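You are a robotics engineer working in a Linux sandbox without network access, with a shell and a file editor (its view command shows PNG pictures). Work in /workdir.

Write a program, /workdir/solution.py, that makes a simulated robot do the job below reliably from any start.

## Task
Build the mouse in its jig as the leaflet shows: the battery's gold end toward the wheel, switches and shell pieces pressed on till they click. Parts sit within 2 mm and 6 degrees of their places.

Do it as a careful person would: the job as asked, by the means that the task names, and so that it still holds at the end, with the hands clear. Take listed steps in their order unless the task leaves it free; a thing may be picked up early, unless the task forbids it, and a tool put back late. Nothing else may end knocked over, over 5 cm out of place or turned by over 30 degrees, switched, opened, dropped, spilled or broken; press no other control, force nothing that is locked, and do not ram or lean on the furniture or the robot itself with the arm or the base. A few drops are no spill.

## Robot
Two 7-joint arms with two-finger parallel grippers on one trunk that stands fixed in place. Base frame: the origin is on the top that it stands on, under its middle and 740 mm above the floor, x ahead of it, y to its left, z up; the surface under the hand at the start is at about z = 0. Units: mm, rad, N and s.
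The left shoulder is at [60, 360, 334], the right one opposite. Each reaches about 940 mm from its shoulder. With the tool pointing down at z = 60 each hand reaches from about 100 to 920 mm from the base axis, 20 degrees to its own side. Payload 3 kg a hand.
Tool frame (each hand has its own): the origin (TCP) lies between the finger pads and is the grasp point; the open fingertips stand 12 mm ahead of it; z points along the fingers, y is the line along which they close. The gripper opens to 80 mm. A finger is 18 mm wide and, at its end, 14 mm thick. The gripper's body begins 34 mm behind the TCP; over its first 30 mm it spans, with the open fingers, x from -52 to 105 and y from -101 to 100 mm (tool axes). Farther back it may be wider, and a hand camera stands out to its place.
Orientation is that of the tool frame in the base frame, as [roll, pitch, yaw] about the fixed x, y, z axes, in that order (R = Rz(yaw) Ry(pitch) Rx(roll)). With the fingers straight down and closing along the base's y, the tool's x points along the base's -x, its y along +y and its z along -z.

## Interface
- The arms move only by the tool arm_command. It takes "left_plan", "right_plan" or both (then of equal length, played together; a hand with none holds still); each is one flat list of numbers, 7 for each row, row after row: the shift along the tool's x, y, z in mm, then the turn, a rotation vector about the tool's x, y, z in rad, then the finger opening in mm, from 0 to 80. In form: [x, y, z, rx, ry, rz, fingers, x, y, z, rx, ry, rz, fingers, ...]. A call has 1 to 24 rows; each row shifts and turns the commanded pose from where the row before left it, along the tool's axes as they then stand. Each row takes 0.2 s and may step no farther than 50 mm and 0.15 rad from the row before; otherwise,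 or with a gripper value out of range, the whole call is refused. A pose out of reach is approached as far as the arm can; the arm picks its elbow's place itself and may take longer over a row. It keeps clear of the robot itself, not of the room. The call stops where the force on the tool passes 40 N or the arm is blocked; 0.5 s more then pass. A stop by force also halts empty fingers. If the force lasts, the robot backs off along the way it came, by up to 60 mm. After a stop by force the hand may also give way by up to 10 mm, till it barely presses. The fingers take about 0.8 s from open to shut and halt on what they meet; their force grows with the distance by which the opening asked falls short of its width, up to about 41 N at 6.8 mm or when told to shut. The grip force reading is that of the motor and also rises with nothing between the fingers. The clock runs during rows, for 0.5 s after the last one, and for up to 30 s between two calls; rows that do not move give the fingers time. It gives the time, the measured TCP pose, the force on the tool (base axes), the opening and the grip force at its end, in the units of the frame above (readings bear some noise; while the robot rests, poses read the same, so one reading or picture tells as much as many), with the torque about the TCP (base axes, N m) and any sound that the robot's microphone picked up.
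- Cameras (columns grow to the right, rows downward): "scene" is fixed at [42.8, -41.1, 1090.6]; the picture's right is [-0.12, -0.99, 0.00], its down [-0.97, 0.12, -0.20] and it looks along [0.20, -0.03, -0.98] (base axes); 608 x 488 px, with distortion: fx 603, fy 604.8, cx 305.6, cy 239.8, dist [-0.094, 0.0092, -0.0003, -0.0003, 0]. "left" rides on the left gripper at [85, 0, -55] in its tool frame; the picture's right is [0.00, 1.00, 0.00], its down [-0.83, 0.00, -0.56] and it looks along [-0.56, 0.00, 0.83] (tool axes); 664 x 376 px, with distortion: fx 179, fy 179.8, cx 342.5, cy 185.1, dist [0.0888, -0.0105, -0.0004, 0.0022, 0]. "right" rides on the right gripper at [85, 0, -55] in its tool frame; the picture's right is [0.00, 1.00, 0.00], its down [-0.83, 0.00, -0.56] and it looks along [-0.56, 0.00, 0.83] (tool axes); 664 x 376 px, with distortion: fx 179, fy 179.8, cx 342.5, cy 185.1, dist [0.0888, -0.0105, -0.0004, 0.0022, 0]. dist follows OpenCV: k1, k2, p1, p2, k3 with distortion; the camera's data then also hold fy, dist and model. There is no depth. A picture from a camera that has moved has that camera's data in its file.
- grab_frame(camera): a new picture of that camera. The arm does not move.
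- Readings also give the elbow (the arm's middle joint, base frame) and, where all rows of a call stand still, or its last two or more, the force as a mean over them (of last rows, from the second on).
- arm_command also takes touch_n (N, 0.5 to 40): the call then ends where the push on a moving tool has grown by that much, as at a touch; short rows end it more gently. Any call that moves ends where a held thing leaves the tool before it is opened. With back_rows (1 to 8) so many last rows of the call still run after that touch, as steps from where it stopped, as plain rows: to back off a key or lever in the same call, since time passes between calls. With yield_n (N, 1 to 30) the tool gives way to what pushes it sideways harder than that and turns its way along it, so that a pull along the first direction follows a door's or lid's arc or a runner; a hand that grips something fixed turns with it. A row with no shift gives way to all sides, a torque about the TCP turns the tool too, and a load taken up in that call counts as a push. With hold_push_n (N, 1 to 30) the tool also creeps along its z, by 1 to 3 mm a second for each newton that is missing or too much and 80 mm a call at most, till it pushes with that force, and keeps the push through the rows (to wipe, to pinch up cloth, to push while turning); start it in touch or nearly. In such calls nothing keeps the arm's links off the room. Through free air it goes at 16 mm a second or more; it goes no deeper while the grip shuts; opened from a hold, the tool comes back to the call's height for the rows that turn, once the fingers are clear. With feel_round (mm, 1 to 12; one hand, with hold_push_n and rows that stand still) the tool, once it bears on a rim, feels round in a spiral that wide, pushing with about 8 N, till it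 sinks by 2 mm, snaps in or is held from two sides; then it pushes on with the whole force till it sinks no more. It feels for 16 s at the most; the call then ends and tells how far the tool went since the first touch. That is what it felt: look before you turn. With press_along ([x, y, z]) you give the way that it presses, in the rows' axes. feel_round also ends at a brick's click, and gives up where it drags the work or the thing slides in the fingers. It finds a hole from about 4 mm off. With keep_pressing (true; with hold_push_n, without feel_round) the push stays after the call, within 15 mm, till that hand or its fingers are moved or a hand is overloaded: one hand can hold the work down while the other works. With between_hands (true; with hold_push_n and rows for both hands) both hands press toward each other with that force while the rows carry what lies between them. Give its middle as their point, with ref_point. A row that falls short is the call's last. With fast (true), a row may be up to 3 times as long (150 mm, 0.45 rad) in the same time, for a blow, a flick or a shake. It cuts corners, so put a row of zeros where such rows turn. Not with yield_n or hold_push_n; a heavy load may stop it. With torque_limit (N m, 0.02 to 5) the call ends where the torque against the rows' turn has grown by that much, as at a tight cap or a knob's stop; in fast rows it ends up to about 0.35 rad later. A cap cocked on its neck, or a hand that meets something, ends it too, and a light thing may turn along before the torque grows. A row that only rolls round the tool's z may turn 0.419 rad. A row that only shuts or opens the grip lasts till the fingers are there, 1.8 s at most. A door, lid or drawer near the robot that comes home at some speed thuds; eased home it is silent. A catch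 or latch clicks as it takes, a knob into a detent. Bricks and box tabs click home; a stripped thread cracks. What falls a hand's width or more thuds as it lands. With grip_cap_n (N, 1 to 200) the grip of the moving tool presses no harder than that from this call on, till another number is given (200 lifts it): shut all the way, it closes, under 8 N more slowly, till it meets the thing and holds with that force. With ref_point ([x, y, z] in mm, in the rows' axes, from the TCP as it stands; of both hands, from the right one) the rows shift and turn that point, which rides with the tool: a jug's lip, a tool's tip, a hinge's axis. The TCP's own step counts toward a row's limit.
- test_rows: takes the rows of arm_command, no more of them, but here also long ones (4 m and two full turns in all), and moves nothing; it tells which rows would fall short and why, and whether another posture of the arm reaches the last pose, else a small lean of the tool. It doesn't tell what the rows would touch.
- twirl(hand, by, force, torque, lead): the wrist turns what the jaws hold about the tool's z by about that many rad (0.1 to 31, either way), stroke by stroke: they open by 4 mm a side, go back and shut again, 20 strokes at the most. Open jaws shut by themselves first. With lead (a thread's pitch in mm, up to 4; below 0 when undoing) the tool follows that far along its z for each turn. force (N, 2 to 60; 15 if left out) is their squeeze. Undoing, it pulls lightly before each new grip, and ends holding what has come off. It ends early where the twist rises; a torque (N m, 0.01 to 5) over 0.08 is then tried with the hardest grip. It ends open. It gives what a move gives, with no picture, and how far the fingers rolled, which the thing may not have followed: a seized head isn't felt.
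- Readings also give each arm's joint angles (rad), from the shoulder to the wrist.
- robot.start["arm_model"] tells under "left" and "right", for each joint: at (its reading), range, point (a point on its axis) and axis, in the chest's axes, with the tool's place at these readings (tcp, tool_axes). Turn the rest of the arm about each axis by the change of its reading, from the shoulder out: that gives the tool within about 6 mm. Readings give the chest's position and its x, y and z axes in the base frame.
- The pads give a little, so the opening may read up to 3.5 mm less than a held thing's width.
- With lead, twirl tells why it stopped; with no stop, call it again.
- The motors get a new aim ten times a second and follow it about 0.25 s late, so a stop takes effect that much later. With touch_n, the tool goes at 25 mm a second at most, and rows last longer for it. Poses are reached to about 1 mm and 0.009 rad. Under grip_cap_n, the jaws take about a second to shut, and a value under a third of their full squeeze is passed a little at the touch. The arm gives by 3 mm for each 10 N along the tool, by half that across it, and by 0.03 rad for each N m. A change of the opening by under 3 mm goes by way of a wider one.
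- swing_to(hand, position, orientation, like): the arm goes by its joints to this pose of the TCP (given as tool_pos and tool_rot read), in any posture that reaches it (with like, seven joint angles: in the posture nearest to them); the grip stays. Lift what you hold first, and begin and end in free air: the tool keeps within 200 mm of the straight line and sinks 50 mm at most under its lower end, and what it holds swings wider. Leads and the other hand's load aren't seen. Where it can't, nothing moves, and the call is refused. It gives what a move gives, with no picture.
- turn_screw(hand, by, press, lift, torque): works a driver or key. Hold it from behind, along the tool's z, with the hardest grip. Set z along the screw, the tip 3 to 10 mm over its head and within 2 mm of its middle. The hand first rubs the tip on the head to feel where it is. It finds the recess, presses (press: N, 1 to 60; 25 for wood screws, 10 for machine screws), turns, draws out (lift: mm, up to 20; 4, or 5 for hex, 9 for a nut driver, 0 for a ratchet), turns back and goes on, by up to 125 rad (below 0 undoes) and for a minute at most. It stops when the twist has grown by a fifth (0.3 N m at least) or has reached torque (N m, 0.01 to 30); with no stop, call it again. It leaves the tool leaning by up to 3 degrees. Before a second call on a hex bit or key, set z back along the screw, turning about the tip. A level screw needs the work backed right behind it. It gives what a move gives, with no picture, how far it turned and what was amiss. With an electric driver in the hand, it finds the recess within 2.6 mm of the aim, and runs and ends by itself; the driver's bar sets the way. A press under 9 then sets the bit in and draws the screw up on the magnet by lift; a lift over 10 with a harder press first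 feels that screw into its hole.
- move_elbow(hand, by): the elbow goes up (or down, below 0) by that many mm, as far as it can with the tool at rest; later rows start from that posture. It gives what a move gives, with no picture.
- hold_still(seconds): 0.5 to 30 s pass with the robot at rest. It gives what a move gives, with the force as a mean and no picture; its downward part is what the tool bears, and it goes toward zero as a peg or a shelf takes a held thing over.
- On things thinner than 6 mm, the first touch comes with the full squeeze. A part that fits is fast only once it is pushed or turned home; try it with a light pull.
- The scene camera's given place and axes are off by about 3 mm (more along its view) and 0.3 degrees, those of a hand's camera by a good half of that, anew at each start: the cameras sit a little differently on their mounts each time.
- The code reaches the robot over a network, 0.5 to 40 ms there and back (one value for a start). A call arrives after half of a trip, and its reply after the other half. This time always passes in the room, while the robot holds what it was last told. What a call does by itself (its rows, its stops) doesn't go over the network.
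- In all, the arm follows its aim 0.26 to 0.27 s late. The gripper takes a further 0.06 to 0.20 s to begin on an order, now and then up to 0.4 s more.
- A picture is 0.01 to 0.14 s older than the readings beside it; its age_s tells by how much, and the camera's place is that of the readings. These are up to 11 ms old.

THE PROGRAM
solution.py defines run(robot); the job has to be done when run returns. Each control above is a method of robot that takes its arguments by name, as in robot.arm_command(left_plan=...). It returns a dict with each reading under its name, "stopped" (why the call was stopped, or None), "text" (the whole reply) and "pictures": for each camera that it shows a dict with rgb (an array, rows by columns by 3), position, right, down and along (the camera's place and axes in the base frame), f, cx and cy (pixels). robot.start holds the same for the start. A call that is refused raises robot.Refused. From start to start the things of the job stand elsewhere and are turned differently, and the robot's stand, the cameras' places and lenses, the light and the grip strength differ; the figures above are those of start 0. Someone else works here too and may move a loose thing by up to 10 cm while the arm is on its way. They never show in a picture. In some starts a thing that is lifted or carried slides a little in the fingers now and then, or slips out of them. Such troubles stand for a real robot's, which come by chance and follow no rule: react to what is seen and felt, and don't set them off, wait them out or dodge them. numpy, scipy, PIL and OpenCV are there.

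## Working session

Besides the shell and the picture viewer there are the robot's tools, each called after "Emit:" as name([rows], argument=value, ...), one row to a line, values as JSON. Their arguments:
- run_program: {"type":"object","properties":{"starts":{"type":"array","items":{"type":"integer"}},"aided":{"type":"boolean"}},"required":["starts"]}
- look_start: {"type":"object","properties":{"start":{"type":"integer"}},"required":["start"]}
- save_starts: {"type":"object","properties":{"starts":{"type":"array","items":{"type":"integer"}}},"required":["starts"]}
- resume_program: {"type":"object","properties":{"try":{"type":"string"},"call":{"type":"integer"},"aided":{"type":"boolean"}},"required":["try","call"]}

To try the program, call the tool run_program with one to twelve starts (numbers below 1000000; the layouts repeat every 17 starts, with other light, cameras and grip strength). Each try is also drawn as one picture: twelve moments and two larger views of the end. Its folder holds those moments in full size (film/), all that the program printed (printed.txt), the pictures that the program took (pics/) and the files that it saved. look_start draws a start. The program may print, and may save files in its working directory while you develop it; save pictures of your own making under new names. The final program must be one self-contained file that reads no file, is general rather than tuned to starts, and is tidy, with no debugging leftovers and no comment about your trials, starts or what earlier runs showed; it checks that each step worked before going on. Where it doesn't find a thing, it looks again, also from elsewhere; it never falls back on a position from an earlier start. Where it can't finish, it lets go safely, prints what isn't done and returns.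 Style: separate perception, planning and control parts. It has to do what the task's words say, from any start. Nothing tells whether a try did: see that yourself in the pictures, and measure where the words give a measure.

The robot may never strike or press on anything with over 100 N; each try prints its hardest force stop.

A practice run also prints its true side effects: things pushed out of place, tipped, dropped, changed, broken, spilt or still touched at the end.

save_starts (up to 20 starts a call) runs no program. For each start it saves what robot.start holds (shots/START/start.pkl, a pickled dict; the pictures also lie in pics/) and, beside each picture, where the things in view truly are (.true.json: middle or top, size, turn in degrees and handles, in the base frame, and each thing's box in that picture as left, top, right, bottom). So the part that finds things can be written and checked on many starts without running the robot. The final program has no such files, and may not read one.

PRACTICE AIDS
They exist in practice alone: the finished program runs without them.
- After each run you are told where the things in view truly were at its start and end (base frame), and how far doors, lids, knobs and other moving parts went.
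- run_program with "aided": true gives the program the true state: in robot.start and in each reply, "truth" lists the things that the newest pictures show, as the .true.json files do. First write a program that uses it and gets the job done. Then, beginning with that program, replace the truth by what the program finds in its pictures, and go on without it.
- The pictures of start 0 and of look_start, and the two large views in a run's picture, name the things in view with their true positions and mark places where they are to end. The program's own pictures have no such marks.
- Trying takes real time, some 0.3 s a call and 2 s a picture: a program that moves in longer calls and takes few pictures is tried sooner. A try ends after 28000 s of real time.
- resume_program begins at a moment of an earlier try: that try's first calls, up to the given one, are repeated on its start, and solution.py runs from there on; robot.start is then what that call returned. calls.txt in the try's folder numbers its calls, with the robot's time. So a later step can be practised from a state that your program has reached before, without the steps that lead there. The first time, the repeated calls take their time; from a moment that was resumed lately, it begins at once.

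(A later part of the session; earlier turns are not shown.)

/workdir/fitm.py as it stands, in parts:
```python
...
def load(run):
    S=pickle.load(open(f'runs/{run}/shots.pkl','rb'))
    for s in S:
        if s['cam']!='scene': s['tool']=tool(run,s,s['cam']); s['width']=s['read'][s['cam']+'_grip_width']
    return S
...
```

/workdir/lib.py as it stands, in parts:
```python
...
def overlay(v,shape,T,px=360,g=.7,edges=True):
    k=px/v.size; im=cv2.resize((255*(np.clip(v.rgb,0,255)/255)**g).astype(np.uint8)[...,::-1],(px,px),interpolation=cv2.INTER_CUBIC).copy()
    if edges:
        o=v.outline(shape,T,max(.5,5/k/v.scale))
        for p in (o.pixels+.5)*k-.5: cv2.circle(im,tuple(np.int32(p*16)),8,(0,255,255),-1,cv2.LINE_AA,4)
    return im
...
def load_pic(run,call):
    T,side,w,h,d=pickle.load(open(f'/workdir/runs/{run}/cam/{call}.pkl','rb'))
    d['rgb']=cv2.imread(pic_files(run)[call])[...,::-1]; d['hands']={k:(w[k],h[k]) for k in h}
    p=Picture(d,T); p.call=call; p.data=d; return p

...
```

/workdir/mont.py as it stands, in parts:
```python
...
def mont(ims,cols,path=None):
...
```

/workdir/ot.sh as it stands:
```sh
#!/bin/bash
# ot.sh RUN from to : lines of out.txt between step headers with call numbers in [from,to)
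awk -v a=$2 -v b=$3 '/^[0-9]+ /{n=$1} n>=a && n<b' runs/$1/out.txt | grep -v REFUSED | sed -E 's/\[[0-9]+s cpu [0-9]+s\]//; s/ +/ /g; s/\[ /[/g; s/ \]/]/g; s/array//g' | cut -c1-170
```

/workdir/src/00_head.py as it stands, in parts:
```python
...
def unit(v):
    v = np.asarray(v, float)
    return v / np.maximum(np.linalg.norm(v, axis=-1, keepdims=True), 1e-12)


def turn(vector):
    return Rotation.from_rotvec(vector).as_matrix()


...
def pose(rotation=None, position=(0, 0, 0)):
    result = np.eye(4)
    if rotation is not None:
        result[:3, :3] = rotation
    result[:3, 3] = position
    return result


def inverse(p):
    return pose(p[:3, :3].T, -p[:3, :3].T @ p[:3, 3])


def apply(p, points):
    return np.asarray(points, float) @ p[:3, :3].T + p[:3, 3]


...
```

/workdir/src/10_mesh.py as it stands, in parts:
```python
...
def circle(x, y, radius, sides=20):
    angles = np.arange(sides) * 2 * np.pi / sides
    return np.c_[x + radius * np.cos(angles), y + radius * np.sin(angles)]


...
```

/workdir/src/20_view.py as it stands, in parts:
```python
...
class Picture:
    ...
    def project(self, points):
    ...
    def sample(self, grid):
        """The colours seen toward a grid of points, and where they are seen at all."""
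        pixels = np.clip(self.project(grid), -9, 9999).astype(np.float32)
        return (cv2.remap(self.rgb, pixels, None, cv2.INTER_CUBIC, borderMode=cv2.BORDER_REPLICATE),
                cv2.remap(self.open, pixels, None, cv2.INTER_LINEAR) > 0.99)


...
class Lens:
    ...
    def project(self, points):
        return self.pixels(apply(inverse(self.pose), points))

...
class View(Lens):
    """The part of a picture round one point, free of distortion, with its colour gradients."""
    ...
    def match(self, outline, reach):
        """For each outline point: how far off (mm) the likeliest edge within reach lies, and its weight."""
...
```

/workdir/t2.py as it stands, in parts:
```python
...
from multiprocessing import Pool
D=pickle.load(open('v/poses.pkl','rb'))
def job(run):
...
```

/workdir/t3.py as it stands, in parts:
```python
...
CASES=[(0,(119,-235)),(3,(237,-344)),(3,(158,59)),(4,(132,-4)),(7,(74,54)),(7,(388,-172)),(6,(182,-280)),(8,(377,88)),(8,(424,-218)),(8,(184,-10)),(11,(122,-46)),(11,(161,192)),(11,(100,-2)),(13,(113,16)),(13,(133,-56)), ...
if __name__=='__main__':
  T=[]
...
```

```bash
cd /workdir && echo 46; ./ot.sh 030_start46 300 490; echo 45; ./ot.sh 030_start45 100 160 | head -20
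```

```text
46
309 speed key 
 again 0.87 0.17 cost 4.7
 grasp left [0.13 -0.17 -0.] [-0.1 -0.1 0.1] width 5.0 of 5.8 [0. 0.2 0.4]
 held 3 [-0.52 0.26 -1.56] [-0.6 -1. 0.] 37 0.82 5.0
 held 2 [0.51 0.05 0.17] [-0. 1.9 0.2] 36 0.89 5.0
 grasp right [-0.15 -0.35 -0.52] [0.1 0.1 -0.] width 8.7 of 9.0 [-0.6 0.6 -0.5]
 held 3 [-0.39 -0.01 -0.32] [0.4 -1.7 0.2] 50 0.94 8.7
 hover 360 right [-0.13 -9.63 32.57] [-109.4 -109.6 -31.5]
 held 1 [-0.05 0.04 0.] [-0.1 -0.2 0.2] 34 0.71 8.7
 poke [-0.36 -0.13 7.75] False 8.7
 poke [-0.36 -0.43 7.55] False 8.7
 poke [0.34 0.13 -1.23] False 8.7
 push [-0.04 -0.27 -1.57] [0.1 -0.4 -0.1] False
 base 375 [0.31 -1.08 -0.02] [0. -0. -0.6] 1.6 placed [0.58 0.79 -0.99] [13.9 0.9 3.7] 0.33 true [-0.2 0.3 -5.6] yaw -91.0 tilt 40
 base 381 [0.26 -0.98 0.01] [0. 0. -0.5] 1.52 placed [0.19 1.44 -5.17] [11.1 -1.8 2.] 0.3 true [-0.9 -0.1 -1.5] yaw -91.0 tilt 40
!! 381 it does not sit in its place
382 speed key 
 in mouse 391 [(([0., 16., 18.]), 1.03), (([0., 16., 18.]), 1.03)]
 again 0.68 0.2 cost 1.2
 grasp left [0.12 -0.29 0.11] [-0. -0.1 -0.] width 9.0 of 9.0 [-0.2 -0.3 0.9]
 held 3 [0.27 -0.19 0.41] [0.4 -0.7 -0.1] 43 0.87 8.9
 hover 416 left [0.05 -3.06 30.09] [110.6 110.7 -28.4]
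 held 1 [0.01 -0.03 0.08] [0. 0.2 0.1] 28 0.55 8.9
 poke [-0.08 0.26 -0.98] False 8.9
 push [0.66 -0.42 -1.08] [0.1 -0.2 0.2] False
 base 428 [0.36 -1.01 -0.01] [0. -0. -0.3] 1.32 placed [1.71 1.01 -3.33] [6.6 0. 8.3] 0.18 true [1.5 1.5 -5.3] yaw -89.0 tilt 60
 base 434 [0.23 -0.9 -0.02] [0. -0. 0.] 1.33 placed [2.02 0.07 -3.28] [7.1 -0.2 5.4] 0.08 true [2.3 1.5 -5.3] yaw -89.0 tilt 60
!! 434 it does not sit in its place
435 speed key 
 in mouse 443 [(([1., 17., 15.]), 0.93), (([1., 17., 15.]), 0.92)]
 again 0.65 0.15 cost 1.9
 grasp left [0.08 -0.03 -0.03] [-0.1 0.2 0.] width 8.7 of 9.0 [0. 0.3 1.4]
 held 3 [0.78 -0.41 -0.06] [1.6 -1.6 -0.3] 56 1.03 8.7
 hover 470 left [0.21 -1.48 34.76] [112.3 111.1 -29.]
 held 1 [0.1 -0. 0.19] [0.2 0.5 -0.1] 24 0.51 8.7
 poke [0.63 0.32 -0.54] False 8.7
 push [0.31 -0.53 -0.84] [0.1 -0.2 0.1] False
 base 482 [0.14 -1.01 -0.04] [0. -0. -0.1] 1.35 placed [-0.66 -4.33 -1.04] [6.8 -6.5 -6.4] 0.21 true [6.9 -1.2 -7.6] yaw -91.0 tilt 56
 base 488 [0.06 -0.98 -0.06] [0. -0. -0.2] 1.32 placed [-0.03 -3.79 0.3] [12.6 2.8 -4.5] 0.06 true [6.3 -0.6 -8.9] yaw -91.0 tilt 56
!! 488 it does not sit in its place
489 speed key 
 in mouse 497 [(([1., 18., 16.]), 0.91), (([0., 18., 16.]), 0.9)]
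 again 0.7 0.07 cost 1.5
 grasp left [0.09 -0.19 0.06] [-0.1 0.1 -0.] width 8.7 of 9.0 [-0.4 0.5 0.6]
!! 515 it slipped out of the fingers
45
145 lens 
 again 0.33 0.34 cost 17.5
 bumped [0. 0.2 10.2]
!! 152 the fingers missed it
152 lens 
 review 156 [0.06 -0.45 2.8] [-0.2 0.3 0.1] 0.58
 examined 167 [124. -45. 4.] 51 3 True None
 examined 229 [351. 217. 16.] 7 2 False None
 in mouse 311 [(([4., -47., 7.]), -0.28), (([-4., -76., 25.]), 0.23)]
 in mouse 311 [(([15., -40., 7.]), -0.14), (([9., -43., 25.]), -0.29)]
 in mouse 311 [(([-0., -32., 13.]), -0.15), (([1., -42., 22.]), -0.15)]
 in mouse 311 [(([-13., -33., 9.]), -0.28), (([-15., -52., 32.]), -0.33)]
 in mouse 311 [(([18., -32., 10.]), -0.13), (([9., -29., 23.]), -0.19)]
 in mouse 311 [(([-0., -31., 13.]), -0.1), (([2., -34., 17.]), -0.1)]
 in mouse 311 [(([-13., -28., 15.]), -0.24), (([-14., -33., 24.]), -0.22)]
 examined 323 [123. -45. 4.] 53 3 True None
 !! the left arm finds no free way [[-1.93 -0.05 -0.85 2.77 0.22 1.2 -0.61]]
 !! the left arm finds no free way [[2.02 0.16 1.04 2.79 0.58 1.2 -0.29]]
 !! the left arm finds no free way [[-1.97 -0.46 -0.76 2.9 -0.25 1.21 1.72]]
 examined 424 [162. -62. 19.] 89 2 False ('weight', ([123.5, -45.5, 6.7]), 0.96)
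```

```bash
cd /workdir && cat > st.py <<'EOF'
import re,glob,sys,numpy as np
np.set_printoptions(precision=2,suppress=True,linewidth=170)
num=lambda s:np.array(re.findall(r'-?\d+\.?\d*',s),float)
R={}
for f in sorted(sum([glob.glob(f'runs/{p}_*/out.txt') for p in sys.argv[1:]],[])):
    cur=None; L=open(f).readlines(); k=0
    for i,l in enumerate(L[:-1]):
        m=re.match(r'\d+ ([a-z ]+?)  ',l)
        if m: cur=m[1]; pk=[]
        if 'poke' in l: pk.append(num(l.split(']')[0]))
        if l.startswith('  base') and (re.match(r'\d+ [a-z]',L[i+1]) or 'built' in L[i+1]):
            R.setdefault((k,cur),[]).append(np.r_[num(l.split('placed')[1].split('true')[0]),pk[-1] if pk else [np.nan]*3,len(pk)]); k+=1
for k,v in sorted(R.items()):
    v=np.array(v); print(k,len(v),'placed',np.median(v[:,:6],0),'sd',v[:,:3].std(0),'q',v[:,6].min(),'poke',np.nanmedian(v[:,7:10],0),v[:,10].astype(int))
EOF
python st.py 029 030; for r in 42 48; do echo $r; ./ot.sh 030_start$r 0 2000 | awk '/speed key/&&/^[0-9]/{p=1} p' | grep -e '^[0-9]' -e hover -e poke -e push -e press -e base -e '!!' -e laid; done
```

```text
(0, 'lens') 11 placed [-0.14  0.33 -0.23  0.1   0.2   0.  ] sd [0.18 0.23 0.2 ] q 0.77 poke [-0.34 -0.01  0.67] [1 1 1 1 1 3 1 3 1 2 1]
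(1, 'circuit board') 10 placed [ 0.02 -0.02 -0.09  0.2   0.    0.1 ] sd [0.13 0.24 0.29] q 1.11 poke [ 0.14  0.04 -0.17] [1 1 1 1 1 1 1 1 1 1]
(2, 'switch') 10 placed [-0.46 -0.1  -0.08  0.7  -2.1   0.1 ] sd [0.11 0.36 0.31] q 0.95 poke [ 0.01  0.35 -0.4 ] [1 1 1 1 1 1 1 1 1 1]
(3, 'switch') 10 placed [ 0.28  0.09 -0.14  0.5   2.2  -0.7 ] sd [0.16 0.23 0.33] q 0.87 poke [ 0.11  0.18 -0.18] [1 1 1 1 1 1 1 1 1 1]
(4, 'wheel') 8 placed [-0.1   0.07 -0.38  0.    0.1   0.15] sd [0.6  0.25 0.16] q 0.68 poke [ 0.42  0.01 -0.06] [1 1 2 1 1 1 1 1]
(5, 'battery') 7 placed [ 0.17 -0.32 -0.06  0.3   0.   -0.1 ] sd [0.29 0.14 0.17] q 0.99 poke [-0.07 -0.01  5.04] [1 1 1 1 1 1 1]
(6, 'weight') 7 placed [-0.04  0.88 -0.48 -0.4  -0.5   0.  ] sd [0.26 0.27 0.21] q 1.24 poke [-0.01  0.17  1.36] [1 1 2 2 1 1 1]
(7, 'weight') 7 placed [ 0.41  0.3  -0.69 -2.7   0.5   0.  ] sd [0.35 0.42 0.22] q 1.2 poke [0.06 0.4  1.92] [1 1 1 1 1 1 1]
(8, 'speed key') 4 placed [ 0.1  -2.42  0.15  0.1   0.45 -0.05] sd [0.05 0.05 0.13] q 0.92 poke [ 0.09 -1.36  0.07] [1 2 1 2]
(9, 'nose strip') 2 placed [ 0.4  -0.58  0.24  0.45 -3.4   2.25] sd [0.11 0.11 0.1 ] q 1.02 poke [-0.07 -0.86  8.57] [1 1]
(10, 'left button') 2 placed [ 0.07  0.12 -0.18 -0.05  0.75 -0.4 ] sd [0.06 0.05 0.23] q 0.87 poke [0.01 0.13 6.11] [3 2]
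(11, 'right button') 2 placed [ 0.39 -0.27  0.17  0.7  -1.1  -0.7 ] sd [0.22 0.07 0.07] q 0.88 poke [-0.04  0.25  4.74] [1 1]
(12, 'palm cover') 2 placed [ 0.07 -0.47 -0.69 -0.1   1.75 -0.1 ] sd [0.26 0.37 0.02] q 0.79 poke [-0.03 -0.04  5.52] [1 1]
42
376 speed key 
 laid 403 [411. 5. 16.] [0.7 -0.13 -0.29] [-0.1 0.1 0.1] [-1. 0. 0.07]
 hover 464 left [-0.13 -4.84 35.58] [126.9 126.1 -0.5]
 poke [0.18 -0.83 6.54] False 8.8
 poke [0. -1.14 0.22] True 8.8
 base 476 [1. 1.3 -0.04] [0. -0. -0.] 1.47 placed [0.09 -2.43 0.19] [0.2 2. -0.5] 0.93 true [-0.3 0. 0.2] yaw -90.0 tilt 0
476 nose strip 
 hover 529 right [-0.36 56.19 32.68] [126.7 126.2 -0.3]
 poke [0.24 -1.61 7.86] False 8.8
 push [0.31 0.47 0.24] [0.1 -0. 0.4] True
 base 540 [0.88 0.87 -0.04] [0. -0. -0.1] 1.49 placed [0.29 -0.47 0.34] [2. -2.5 3.2] 1.02 true [-0.3 0.1 -0.2] yaw -90.0 tilt 0
540 left button 
 hover 602 right [-20.94 32.13 21.69] [35.5 175.1 1.2]
 poke [-0.07 0.55 10.66] False 54.1
 poke [-0.27 0.25 9.56] False 54.1
 poke [-0.05 0.15 8.46] False 54.1
 base 616 [1.03 0.45 -0.05] [0. -0. -0.] 1.43 placed [0.08 0.39 0.83] [-2.1 -0.5 0.] 0.91 true [0.6 -0.5 -0.7] yaw -90.0 tilt 2
 press [0.26 0.84 -0.37] [-0.1 0. 0.1] True [-33. 20.51 45.61]
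 base 626 [0.94 0.55 -0.05] [0. -0. 0.1] 1.41 placed [0.13 0.07 -0.41] [-0.6 0.7 -0.3] 0.87 true [-0.2 0.4 0.6] yaw -90.0 tilt 0
626 right button 
 hover 680 right [21.49 33.44 20.86] [-173.5 -43.1 -4.6]
!! 681 it slid in the fingers
682 right button 
 hover 699 right [22.07 32.98 22.3] [-176.1 -36.2 0.7]
 poke [-0.08 0.19 4.36] False 54.2
 base 709 [1.14 0.55 -0.05] [0. -0. 0.5] 1.4 placed [0.41 0.51 1.12] [-1.7 1.1 -0.9] 0.87 true [0.2 0.7 -0.9] yaw -90.0 tilt 3
 press [-0.13 0.02 1.01] [0.2 0.1 0.1] True [27.12 27.93 45.63]
 base 718 [1.03 1.02 -0.06] [0. 0. 0.8] 1.36 placed [0.17 -0.2 0.24] [1. -0.1 -0.9] 0.88 true [-0.7 0.2 -0.1] yaw -90.0 tilt 0
718 palm cover 
 hover 744 left [-0.63 -2.89 22.29] [126.5 -123.8 14.2]
!! 745 it slid in the fingers
746 palm cover 
 hover 761 left [-0.28 -3.42 23.12] [-128.2 124.1 -15.5]
 poke [-0.35 0.22 8.82] False 55.6
 push [-0.06 0.66 1.44] [-0.1 0.2 -0.] False
 base 772 [1.03 1.14 -0.05] [0. 0. 0.3] 1.63 placed [0.11 -0.2 0.11] [-1.2 1. -0.2] 0.88 true [-0.5 0.2 0.6] yaw -89.0 tilt 0
 press [0.56 0.18 -0.81] [0.1 0. -0.1] True [-0. -6.3 51.95]
 base 781 [1.04 1.45 -0.05] [0. 0. 0.3] 1.37 placed [0.33 -0.84 -0.71] [0.1 2.5 0.2] 0.88 true [-0.1 0.4 0.4] yaw -89.0 tilt 0
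784 
48
469 speed key 
 hover 525 left [-0.26 -4. 36.28] [125.4 126.6 -1.2]
 poke [0.07 -0.59 6.08] False 8.6
 poke [0.07 -1.63 0.26] True 8.6
 base 538 [-0.56 0.79 -0.09] [-0. 0. -0.3] 1.53 placed [0.12 -2.4 -0.13] [-0. 0.1 0.6] 0.95 true [-0.2 0.6 0.6] yaw -89.0 tilt 0
538 nose strip 
 hover 588 right [-0.03 54.13 33.1] [-118.2 -118.8 -17.]
 poke [-0.38 -0.1 9.29] False 8.4
 push [-0.18 0.51 -0.13] [-0.3 -0.2 -0.2] True
 base 599 [-0.34 0.58 -0.1] [-0. 0. 0.2] 1.6 placed [0.51 -0.7 0.14] [-1.1 -4.3 1.3] 1.25 true [0.2 0.9 0.1] yaw -90.0 tilt 0
599 left button 
 laid 626 [360. -45. 21.] [0.04 -0.13 -1.87] [-0.1 -0. 0.3] [0.95 -0.02 -0.3]
 hover 683 left [-18.6 31.33 22.48] [-32.6 -162. -4.6]
 poke [0.22 -0. 9.99] False 54.0
 poke [0.07 0.11 3.75] False 54.0
 base 695 [-0.27 0.19 -0.1] [-0. 0. -0.3] 1.43 placed [0.33 1.28 1.52] [-0.4 1.5 -0.7] 1.06 true [-1.1 0.6 -1.3] yaw -90.0 tilt 2
 press [0.23 -0.36 1.49] [-0.5 -0. -0.] True [-27.05 24.97 45.7]
 base 704 [-0.06 0.85 -0.1] [-0. 0. -0.3] 1.44 placed [0.02 0.18 0.05] [0.5 0.8 -0.5] 1.16 true [-0.7 0.5 0.2] yaw -90.0 tilt 0
704 right button 
 hover 759 left [21.85 32.05 20.88] [-34.5 175.7 2.]
 poke [0.01 0.31 5.11] False 54.1
 base 769 [0.15 0.72 -0.11] [-0. 0. -0.5] 1.45 placed [0.44 0.86 2.16] [-0.5 -0.4 -0.8] 0.95 true [-0. 0.3 -1.9] yaw -90.0 tilt 3
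 press [0.26 -1.77 -1.83] [0.2 0.1 -0.] True [32.95 20.62 45.73]
 base 778 [-0.93 0.85 -0.11] [-0. 0. 0.3] 1.43 placed [0.61 -0.34 0.1] [0.4 -2.1 -0.5] 1.06 true [-0.2 -0. 0.1] yaw -90.0 tilt 0
778 palm cover 
 hover 801 left [1.48 -6.85 21.68] [-115.1 -116.8 -8.2]
 poke [0.29 -0.31 2.21] False 55.4
 push [-0.24 -0.15 -0.29] [-0.3 -0.2 -0.1] True
 base 812 [-0.65 0.76 -0.11] [-0. 0. 0.] 1.68 placed [-0.19 -0.1 -0.66] [-0.3 1. -0.4] 0.79 true [-0.2 0.1 0.4] yaw -89.0 tilt 0
814 
```

```bash
cd /workdir && sed -n 1,75p src/20_view.py | grep -n -A14 "def sample\|def flat_grid" | head -50; cat mont.py; cat fv.py
```

```text
71:    def sample(self, grid):
72-        """The colours seen toward a grid of points, and where they are seen at all."""
73-        pixels = np.clip(self.project(grid), -9, 9999).astype(np.float32)
74-        return (cv2.remap(self.rgb, pixels, None, cv2.INTER_CUBIC, borderMode=cv2.BORDER_REPLICATE),
75-                cv2.remap(self.open, pixels, None, cv2.INTER_LINEAR) > 0.99)
import cv2,sys,numpy as np
def mont(ims,cols,path=None):
    h=max(i.shape[0] for i in ims); w=max(i.shape[1] for i in ims)
    rows=(len(ims)+cols-1)//cols
    o=np.zeros((rows*h,cols*w,3),np.uint8)
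    for k,i in enumerate(ims):
        o[k//cols*h:k//cols*h+i.shape[0],k%cols*w:k%cols*w+i.shape[1]]=i
    if path: cv2.imwrite(path,o)
    return o
import sys,glob,cv2
from mont import mont
run=glob.glob(f'/workdir/runs/{sys.argv[1]}*')[0]; a,b=int(sys.argv[2]),int(sys.argv[3])
T=[]
for f in sorted(glob.glob(run+'/fit/*')):
    if a<=int(f.split('/')[-1][:4])<=b:
        im=cv2.imread(f); T+=[im[:,i:i+300] for i in range(0,im.shape[1],300)]
px=int(sys.argv[4]) if len(sys.argv)>4 else 300
mont([cv2.resize(t,(px,px),interpolation=cv2.INTER_AREA) for t in T],min(len(T),1200//px),'/workdir/v/a.jpg'); print(len(T))
```

```bash
cd /workdir && cat > avg.py <<'EOF'
from drv import *
import glob,re
def checks(first,last,pat='030'):
    """(picture, base pose, state) of the accepted checks after steps first..last"""
    for d in sorted(glob.glob(f'runs/{pat}_*')):
        run=d.split('/')[-1]; cams=sorted(int(f.split('/')[-1][:-4]) for f in glob.glob(d+'/cam/*')); seen=set()
        for n in sorted(int(re.findall(r'state_(\d+)',f)[0]) for f in glob.glob(d+'/state_*')):
            s=pickle.load(open(f'{d}/state_{n}.pkl','rb')); k=len(s['fitted'])-1
            if first<=k<=last and k not in seen:
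                seen.add(k)
                for c in [c for c in cams if c<=n][-2:]: yield load_pic(run,c),s['base'],s
def top(P,x,y,z,half,k=20,cond=lambda d:d[2]>.93):
    u=np.arange(-half*k,half*k)/k; g=np.dstack([*np.meshgrid(x+u,y-u),np.full((len(u),)*2,z)]); A=[]
    for p,B,s in P:
        if cond(unit(apply(inverse(B),p.pose[:3,3])-(x,y,z))):
            im=p.sample(apply(B,g))[0]; A.append(np.clip(im,0,255))
    im=np.mean(A,0); im=im+1.5*(im-cv2.GaussianBlur(im,(0,0),k*.7)); im=(255*np.clip(im/np.percentile(im,97),0,1)**.7).astype(np.uint8)[...,::-1].copy()
    for v in range(int(y-half)+1,int(y+half)+1):
        r=int((y+half-v)*k); cv2.line(im,(0,r),(8,r),(0,255,255)); 
        if v%2==0: cv2.putText(im,str(v),(10,r+4),0,.4,(0,255,255))
    for v in range(int(x-half)+1,int(x+half)+1):
        r=int((v-x+half)*k); cv2.line(im,(r,0),(r,8),(0,255,255))
        if v%2==0: cv2.putText(im,str(v),(r-6,20),0,.4,(0,255,255))
    print(len(A)); return im
if __name__=='__main__':
    P0=list(checks(0,0)); P=list(checks(1,3))
    mont([top(P,0,18,16,10),top(P,0,18,10.7,10),top(P0+P,0,50,14.1,10),top(P,0,18,16,10,cond=lambda d:d[0]>.5),top(P,0,18,16,10,cond=lambda d:d[0]<-.5),top(P0,0,50,8,10)],3,'v/a.jpg')
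EOF
python avg.py
```

```text
14
17
7
0
0
7
numpy/_core/fromnumeric.py:3860: RuntimeWarning: Mean of empty slice.
  return _methods._mean(a, axis=axis, dtype=dtype,
numpy/_core/_methods.py:144: RuntimeWarning: invalid value encountered in scalar divide
  ret = ret.dtype.type(ret / rcount)
/workdir/avg.py:17: RuntimeWarning: invalid value encountered in cast
  im=np.mean(A,0); im=im+1.5*(im-cv2.GaussianBlur(im,(0,0),k*.7)); im=(255*np.clip(im/np.percentile(im,97),0,1)**.7).astype(np.uint8)[...,::-1].copy()
Traceback (most recent call last):
  File "/workdir/avg.py", line 27, in <module>
    mont([top(P,0,18,16,10),top(P,0,18,10.7,10),top(P0+P,0,50,14.1,10),top(P,0,18,16,10,cond=lambda d:d[0]>.5),top(P,0,18,16,10,cond=lambda d:d[0]<-.5),top(P0,0,50,8,10)],3,'v/a.jpg')
    ~~~~^^^^^^^^^^^^^^^^^^^^^^^^^^^^^^^^^^^^^^^^^^^^^^^^^^^^^^^^^^^^^^^^^^^^^^^^^^^^^^^^^^^^^^^^^^^^^^^^^^^^^^^^^^^^^^^^^^^^^^^^^^^^^^^^^^^^^^^^^^^^^^^^^^^^^^^^^^^^^^^^^^^^^^^^^^^^^^^
  File "/workdir/mont.py", line 7, in mont
    o[k//cols*h:k//cols*h+i.shape[0],k%cols*w:k%cols*w+i.shape[1]]=i
    ~^^^^^^^^^^^^^^^^^^^^^^^^^^^^^^^^^^^^^^^^^^^^^^^^^^^^^^^^^^^^^
ValueError: could not broadcast input array from shape (4,1) into shape (4,1,3)
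```

View /workdir/v/a.jpg

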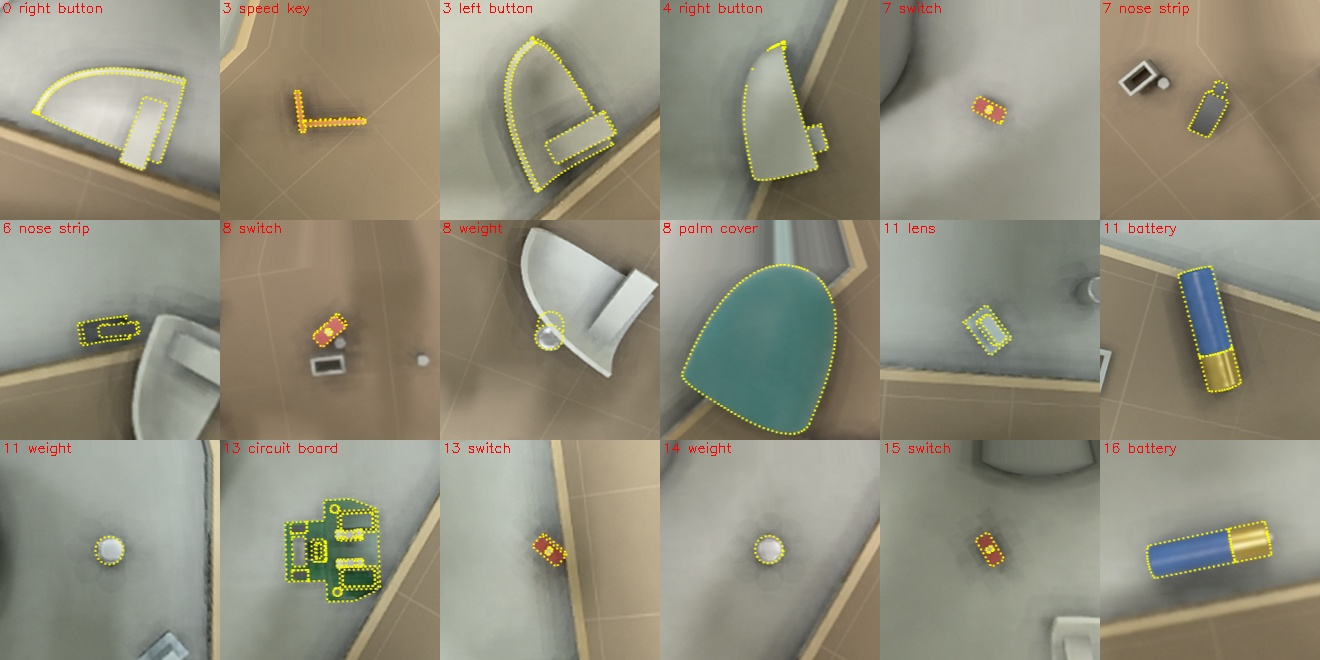

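```bash
cd /workdir && cat > t5.py <<'EOF'
from avg import *
P0=list(checks(0,0,'0[23][09]')); P=list(checks(1,7,'0[23][09]'))
print(np.array([unit(apply(inverse(B),p.pose[:3,3])-(0,18,16)) for p,B,s in P[1::6]]).T)
mont([top(P,0,18,16,10,cond=lambda d:d[2]>.95),top(P,0,18,10.7,10,cond=lambda d:d[2]>.95),top(P0+P,0,50,14.1,10,cond=lambda d:d[2]>.9),top(P,0,18,16,10,cond=lambda d:d[2]<.8 and d[1]<0),top(P,0,18,16,10,cond=lambda d:d[2]<.9 and d[1]>0),top(P0+P,0,50,14.1,10,cond=lambda d:d[2]<.9 and d[1]>0)],3,'v/a.jpg')
EOF
python t5.py 2>&1 | tail -12 | cut -c1-200
```

```text
[[-0.18  0.31  0.29  0.31 -0.37 -0.26 -0.29  0.05 -0.84  0.17  0.31 -0.27 -0.37 -0.1  -0.52  0.15  0.13 -0.02 -0.27 -0.36]
 [ 0.33  0.77  0.76  0.76  0.54  0.74  0.59  0.68  0.02  0.5   0.75  0.76 -0.54  0.56  0.48  0.55  0.72  0.51  0.73 -0.53]
 [ 0.93  0.56  0.58  0.58  0.75  0.62  0.76  0.73  0.55  0.85  0.59  0.59  0.76  0.82  0.71  0.82  0.68  0.86  0.63  0.77]]
24
25
62
11
53
28
```

View /workdir/v/a.jpg

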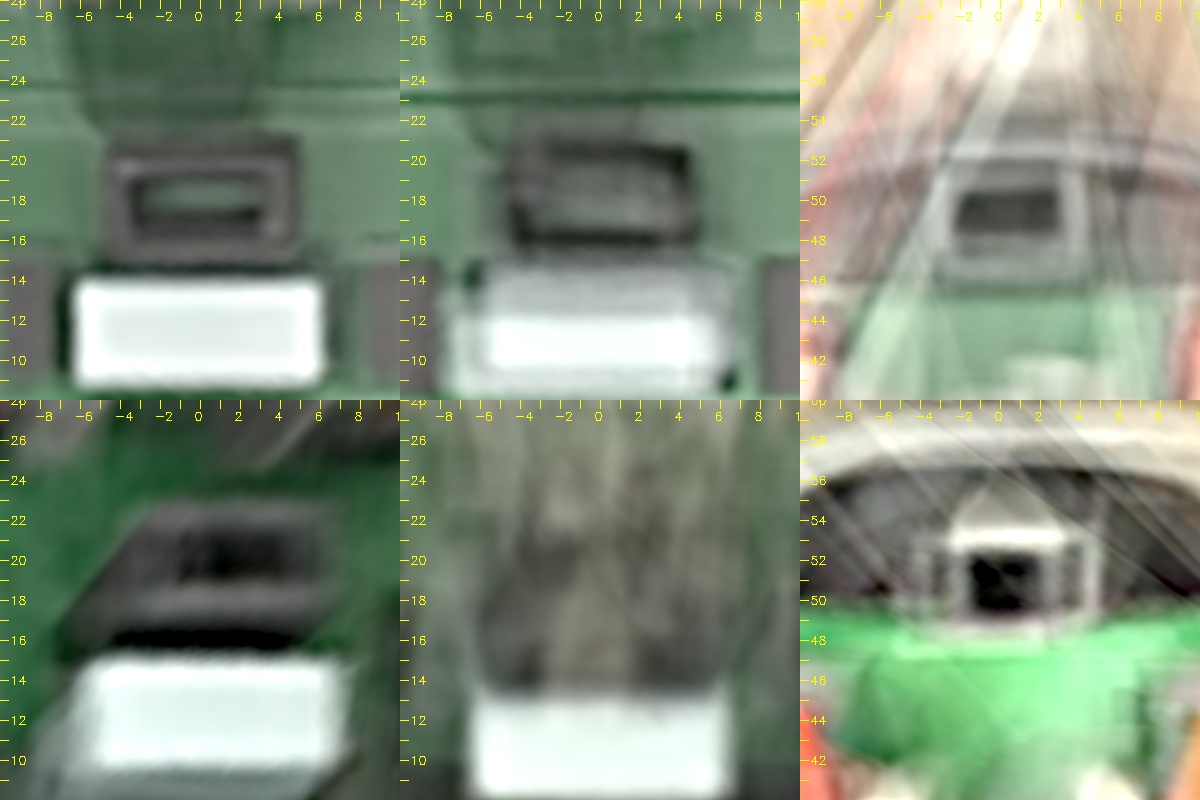

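```bash
cd /workdir && cat > t5.py <<'EOF'
from avg import *
P=list(checks(0,7,'0[23][09]'))
def sweep(x,y,zs,half,first,last,k=10,hy=None):
    u=np.arange(-half*k,half*k+1)/k; out=[]
    for z in zs:
        g=np.dstack([*np.meshgrid(x+u,y-u),np.full((len(u),)*2,z)]); A=[]
        for p,B,s in P:
            d=unit(apply(inverse(B),p.pose[:3,3])-(x,y,z))
            if first<=len(s['fitted'])-1<=last and d[2]>.55:
                px=p.project(apply(B,np.array([[x,y,zs[0]]])))[0]
                if not(20<px[0]<640 and 20<px[1]<355): continue
                im=np.log(np.clip(p.sample(apply(B,g))[0],0,255)[...,[0,2]].mean(2)+10); im-=cv2.GaussianBlur(im,(0,0),k*1.2); A.append(np.clip(im,-.15,.15))
        im=np.mean(A,0); out.append((im[2*k:-2*k,2*k:-2*k].var(),z,im))
    v,z,im=max(out,key=lambda o:o[0]); print(x,y,len(A),'z',z,[round(o[0]/v,2).item() for o in out][::2] and np.array([o[0]/v for o in out]))
    K=300/(2*half); im=cv2.cvtColor(cv2.resize(np.uint8(np.clip(128+im/np.abs(im).max()*127,0,255)),(300,300)),8)
    for v in range(int(np.ceil(y-half)),int(y+half)+1):
        r=int((y+half-v)*K); cv2.line(im,(0,r),(8,r),(0,255,255)); v%2 or cv2.putText(im,str(v),(10,r+4),0,.4,(0,255,255))
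    for v in range(int(np.ceil(x-half)),int(x+half)+1):
        r=int((v-x+half)*K); cv2.line(im,(r,0),(r,8),(0,255,255)); v%2 or cv2.putText(im,str(v),(r-6,20),0,.4,(0,255,255))
    cv2.drawMarker(im,(150,150),(0,0,255),0,10)
    return im
A=np.arange
mont([sweep(0,18,A(15,22,.5),6,1,3),sweep(0,50,A(8,16,.5),6,0,3),sweep(19.5,14.5,A(9,17,.5),9,0,7),sweep(-19.5,14.5,A(9,17,.5),9,0,7),sweep(19,-6.3,A(9,17,.5),7,0,5),sweep(-19,-6.3,A(9,17,.5),7,0,5),sweep(16.7,-24.5,A(3,10,.5),10,0,4),sweep(-16.7,-24.5,A(3,10,.5),10,0,4),sweep(0,1.5,A(5,15,.5),6,0,4),sweep(0,-51,A(5,15,.5),6,0,4),sweep(5.6,34,A(22,31,.5),7,1,3),sweep(12.1,37,A(10,15,.5),10,1,1)],4,'v/a.jpg')
EOF
python t5.py 2>&1 | tail -12 | cut -c1-200
```

```text
0 18 52 z 19.0 [0.1  0.11 0.13 0.19 0.26 0.36 0.49 0.75 1.   0.94 0.7  0.45 0.26 0.16]
0 50 80 z 12.0 [0.24 0.19 0.19 0.25 0.35 0.51 0.74 0.95 1.   0.83 0.6  0.42 0.29 0.2  0.14 0.13]
19.5 14.5 135 z 14.0 [0.2  0.24 0.28 0.32 0.37 0.43 0.51 0.63 0.81 0.98 1.   0.85 0.64 0.46 0.34 0.25]
-19.5 14.5 131 z 14.0 [0.19 0.22 0.26 0.3  0.36 0.42 0.52 0.68 0.84 1.   1.   0.85 0.66 0.48 0.36 0.27]
19 -6.3 89 z 13.5 [0.1  0.13 0.16 0.21 0.28 0.37 0.5  0.67 0.86 1.   1.   0.83 0.63 0.44 0.31 0.22]
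-19 -6.3 84 z 14.0 [0.08 0.09 0.11 0.15 0.21 0.29 0.42 0.61 0.82 0.99 1.   0.82 0.6  0.41 0.27 0.19]
16.7 -24.5 67 z 7.0 [0.39 0.4  0.41 0.45 0.54 0.67 0.82 0.94 1.   0.96 0.81 0.61 0.45 0.38]
-16.7 -24.5 56 z 7.5 [0.32 0.34 0.37 0.43 0.52 0.65 0.79 0.92 1.   1.   0.89 0.68 0.51 0.39]
0 1.5 87 z 13.0 [0.07 0.08 0.09 0.1  0.11 0.12 0.12 0.15 0.19 0.22 0.21 0.18 0.19 0.27 0.49 0.82 1.   0.82 0.45 0.17]
0 -51 36 z 7.5 [0.72 0.79 0.84 0.91 0.98 1.   0.98 0.94 0.89 0.84 0.84 0.87 0.92 0.94 0.91 0.82 0.69 0.54 0.39 0.26]
5.6 34 53 z 27.0 [0.57 0.62 0.67 0.71 0.74 0.79 0.83 0.87 0.94 0.98 1.   0.98 0.89 0.76 0.57 0.41 0.31 0.25]
12.1 37 20 z 13.0 [0.62 0.7  0.71 0.65 0.68 0.86 1.   0.99 0.89 0.8 ]
```

View /workdir/v/a.jpg

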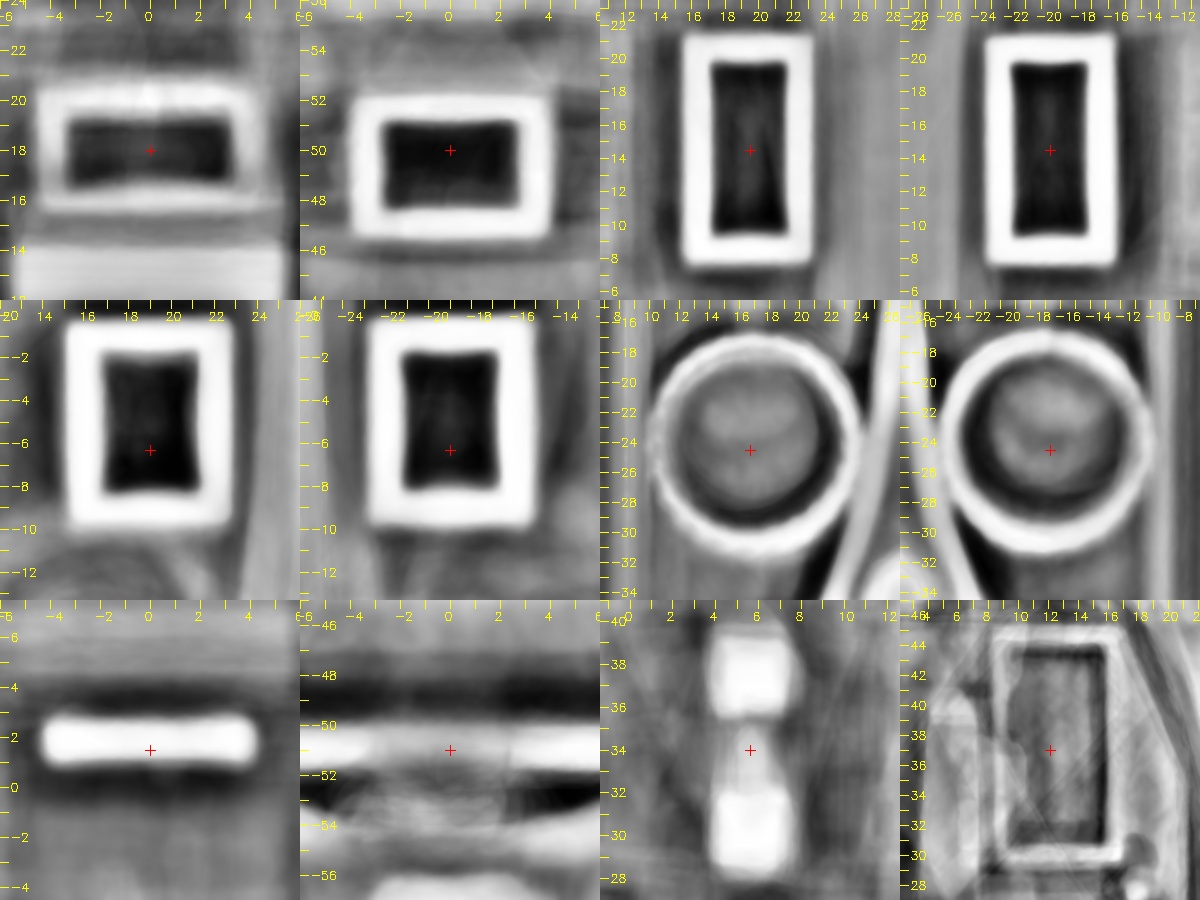

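```bash
cd /workdir && cat >> avg.py <<'EOF'
def lying_pics(kind,pats=('027','028','029','030')):
    for d in sorted(sum([glob.glob(f'runs/{p}_*') for p in pats],[])):
        run=d.split('/')[-1]; S=sorted(int(re.findall(r'state_(\d+)',f)[0]) for f in glob.glob(d+'/state_*'))
        if run[:3] in('027','028'): F=[p for k,p in pickle.load(open('v/poses.pkl','rb'))[run] if KINDS[k] is kind]; n=9999
        else:
            n=S[0]; F=[k[1] for k in pickle.load(open(f'{d}/state_{n}.pkl','rb'))['loose'] if KINDS[k[0]] is kind]
        for f in glob.glob(d+'/cam/*'):
            c=int(f.split('/')[-1][:-4])
            if c>n or not F: continue
            T=pickle.load(open(f,'rb'))[0]; loc=apply(inverse(T),apply(F[0],kind.shape.centre))
            if np.linalg.norm(loc)<150 and abs(loc[0]/loc[2])<1.2 and -.8<loc[1]/loc[2]<.15 and loc[2]>0: yield load_pic(run,c),F[0]
def plane(P,origin,u,v,half,cond,k=10,px=400,shape=None):
    t=np.arange(-half*k,half*k+1)/k; a,b=np.meshgrid(t,-t); g=np.asarray(origin)+a[...,None]*u+b[...,None]*v; A=[]
    for p,B in P:
        d=unit(apply(inverse(B),p.pose[:3,3])-origin)
        for m in(1,-1):
          if cond(d*(m,1,1)) and (m==1 or abs(np.cross(u,v)[0])>.9):
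            im=np.log(np.clip(p.sample(apply(B,g*(m,1,1)))[0],0,255)+10); im-=.8*cv2.GaussianBlur(im,(0,0),k*2); A.append(im-im.mean((0,1)))
    print(len(A))
    if not A: return np.zeros((px,px,3),np.uint8)
    im=np.mean(A,0); K=px/(2*half); im=cv2.resize(np.uint8(np.clip(128+im/np.abs(im).max()*127,0,255)),(px,px))[...,::-1].copy(); x,y=np.dot(origin,u),np.dot(origin,v)
    for w in range(int(np.ceil(y-half)),int(y+half)+1):
        r=int((y+half-w)*K); cv2.line(im,(0,r),(8,r),(0,255,255)); w%2 or cv2.putText(im,str(w),(10,r+4),0,.35,(0,255,255))
    for w in range(int(np.ceil(x-half)),int(x+half)+1):
        r=int((w-x+half)*K); cv2.line(im,(r,0),(r,8),(0,255,255)); w%2 or cv2.putText(im,str(w),(r-6,20),0,.35,(0,255,255))
    if shape:
        for q in shape.vertices: cv2.circle(im,(int((q@u-x+half)*K),int((y+half-q@v)*K)),2,(0,0,255),-1)
    return im
EOF
cat > t5.py <<'EOF'
from avg import *
N=list(lying_pics(NOSE)); K=list(lying_pics(KEY)); T=[plane(N,(2.4,51,15),Y,Z,15,lambda d:d[0]>.6,shape=NOSE.shape),plane(N,(4.7,51,15),Y,Z,15,lambda d:d[0]>.6,shape=NOSE.shape),plane(K,(2.9,-4,14),Y,Z,17,lambda d:d[0]>.6,shape=KEY.shape)]
del N,K
B=list(lying_pics(RIGHT_BUTTON)); T+=[plane(B,(17.6,14.5,14),Y,Z,17,lambda d:d[0]<-.6 ,shape=RIGHT_BUTTON.shape)]
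C=list(lying_pics(COVER)); T+=[plane(C,(19,-4,2.7),X,Y,12,lambda d:d[2]<-.4 ),plane(C,(19,-4,8),X,Y,12,lambda d:d[2]<-.4 )]
mont(T,3,'v/a.jpg')
EOF
python t5.py 2>&1 | tail -12 | cut -c1-200
```

```text
37
36
76
79
5
5
```

View /workdir/v/a.jpg

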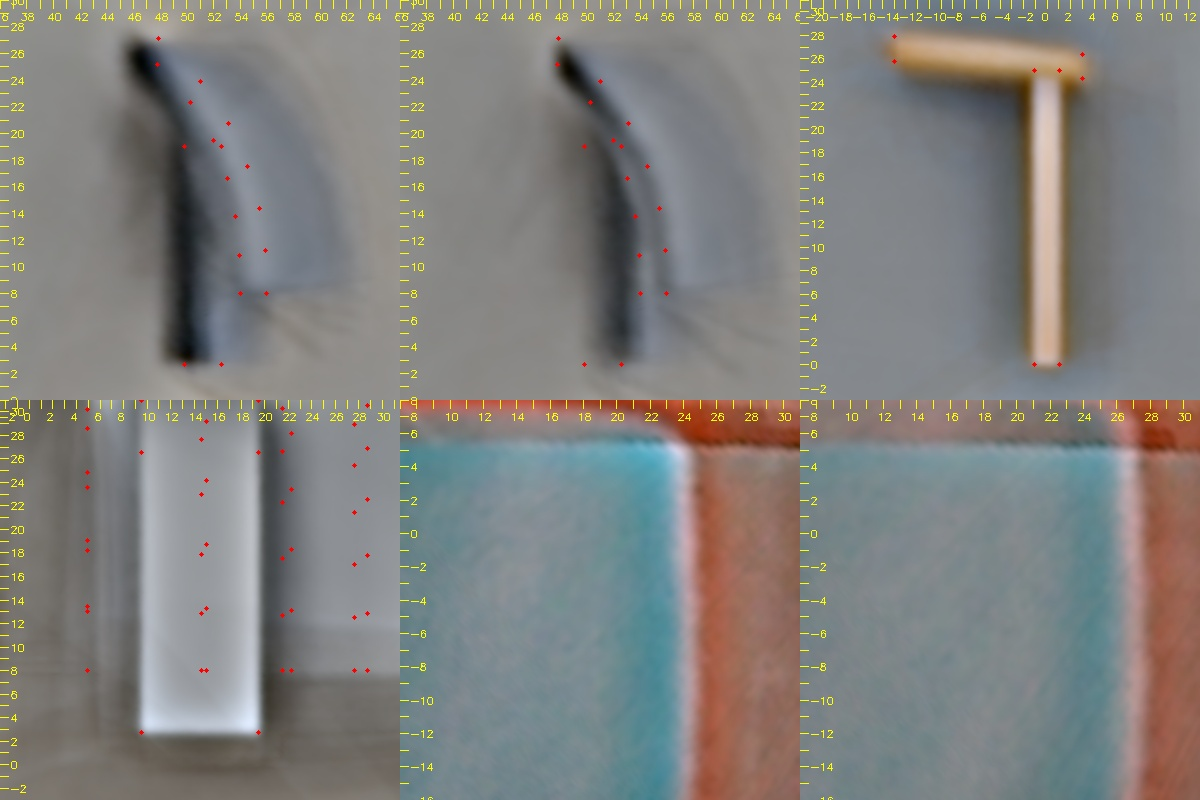

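```bash
cd /workdir && cat > t5.py <<'EOF'
from avg import *
C=list(lying_pics(COVER)); T=[]
print([ (B[:3,3].round().tolist(),B[2,:3].round(2).tolist()) for p,B in C if B[2,2]<.9])
for p,B in C:
    if B[2,2]<.9: v=View(p,apply(B,COVER.shape.centre),50); T.append(overlay(v,COVER.shape,B,240))
mont(T[:10],5,'v/a.jpg')
EOF
python t5.py 2>&1 | tail -12 | cut -c1-700; grep -h "cover" runs/030*/out.txt | grep exam | cut -c1-150; python - <<'EOF'
import json,glob
for s in (8,11,16,10):
    f=glob.glob(f'/workdir/shots/{s}/pics/*scene.true.json')[0]; d=json.load(open(f)); d=d if isinstance(d,list) else d['things']
    print(s,[{k:v for k,v in t.items() if k!='box'} for t in d if 'cover' in t['name']])
EOF
```

```text
[([351.0, 218.0, 41.0], [-0.02, 0.16, -0.99]), ([351.0, 218.0, 41.0], [-0.02, 0.16, -0.99]), ([351.0, 218.0, 41.0], [-0.02, 0.16, -0.99]), ([443.0, 24.0, 40.0], [-0.0, 0.16, -0.99]), ([443.0, 24.0, 40.0], [-0.0, 0.16, -0.99]), ([204.0, -32.0, 6.0], [-0.42, 0.16, 0.89]), ([204.0, -32.0, 6.0], [-0.42, 0.16, 0.89]), ([204.0, -32.0, 6.0], [-0.42, 0.16, 0.89]), ([204.0, -32.0, 6.0], [-0.42, 0.16, 0.89]), ([204.0, -32.0, 6.0], [-0.42, 0.16, 0.89]), ([204.0, -32.0, 6.0], [-0.42, 0.16, 0.89])]
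  examined 67 [217. 175.  29.] 1568 2 False ('palm cover', array([228.5, 163.9,  28.1]), 1.08)
  examined 58 [182. -13.  17.] 1701 3 True ('palm cover', array([183.8,  -9.9,  21.4]), 0.88)
  examined 61 [259. 115.  29.] 1273 2 False ('palm cover', array([257.9, 128.9,  28.7]), 0.76)
  examined 51 [400. -32.  29.] 1187 2 False ('palm cover', array([409.9, -25. ,  27.8]), 1.03)
  examined 104 [315. 243.  29.] 2260 2 False ('palm cover', array([333.5, 235.3,  27.8]), 0.74)
  examined 92 [286. 222.  16.] 1787 2 False ('palm cover', array([260. , 232.2,  28. ]), 0.96)
  examined 51 [360. -51.  29.] 1448 2 False ('palm cover', array([362.4, -52. ,  27.9]), 1.07)
  examined 60 [173.  88.  29.] 817 2 False ('palm cover', array([160.7,  90.4,  26.9]), 0.93)
8 [{'name': 'teal palm cover', 'centre': [184.0, -10.0, 22.0], 'size': [56.0, 61.0, 36.0], 'yaw': -153.0, 'tilt': 25, 'foot_top_z': [-9.0, 54.0]}]
11 [{'name': 'teal palm cover', 'centre': [333.0, 235.0, 28.0], 'size': [56.0, 61.0, 36.0], 'yaw': -136.0, 'tilt': 6, 'foot_top_z': [7.0, 49.0]}]
16 [{'name': 'teal palm cover', 'centre': [440.0, -1.0, 28.0], 'size': [56.0, 61.0, 36.0], 'yaw': -10.0, 'tilt': 6, 'foot_top_z': [7.0, 49.0]}]
10 [{'name': 'teal palm cover', 'centre': [410.0, -25.0, 28.0], 'size': [56.0, 61.0, 36.0], 'yaw': -146.0, 'tilt': 6, 'foot_top_z': [7.0, 49.0]}]
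```

View /workdir/v/a.jpg

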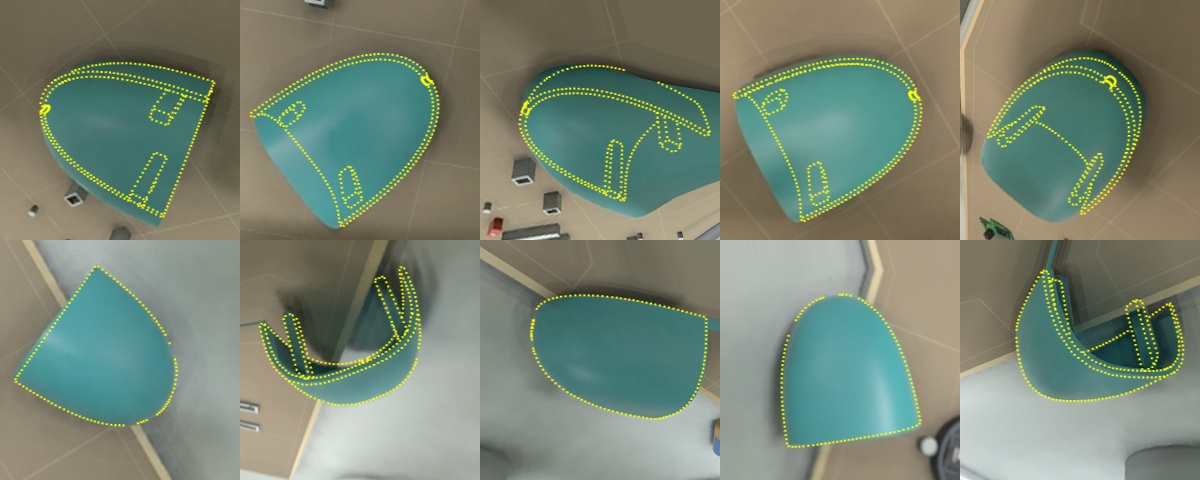

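```bash
cd /workdir && cat >> avg.py <<'EOF'
def held_pics(name,pat='030'):
    num=lambda s:np.array(re.findall(r'-?\d+\.?\d*',s),float)
    for d in sorted(glob.glob(f'runs/{pat}_*')):
        run=d.split('/')[-1]; cams=sorted(int(f.split('/')[-1][:-4]) for f in glob.glob(d+'/cam/*')); cur=''
        for l in open(d+'/out.txt'):
            m=re.match(r'\d+ ([a-z ]+?)  ',l); cur=m[1] if m else cur
            if cur==name and 'hover' in l:
                v=num(l); side=l.split()[2]; H=inverse(pose(turn(np.radians(v[4:7])),v[1:4]))
                for c in [c for c in cams if c<=v[0]][-3:]:
                    p=load_pic(run,c); yield p,p.hands[side][1]@H
EOF
cat > t5.py <<'EOF'
from avg import *
C=list(held_pics('palm cover')); T=[]
for p,B in C:
    d=unit(apply(inverse(B),p.pose[:3,3])-(0,-5,5))
    if d[2]<.45:
        v=View(p,apply(B,(19*np.sign(d[0]),-3,7)),14); T.append(overlay(v,COVER.shape,B,240)); print(d)
mont(T[:10],5,'v/a.jpg')
EOF
python t5.py 2>&1 | tail -12 | cut -c1-700
```

```text
[ 0.87 -0.42  0.25]
[ 0.33 -0.77 -0.54]
[ 0.87 -0.39  0.3 ]
[-0.49 -0.82 -0.29]
[ 0.88 -0.45 -0.18]
[ 0.26  0.53 -0.81]
```

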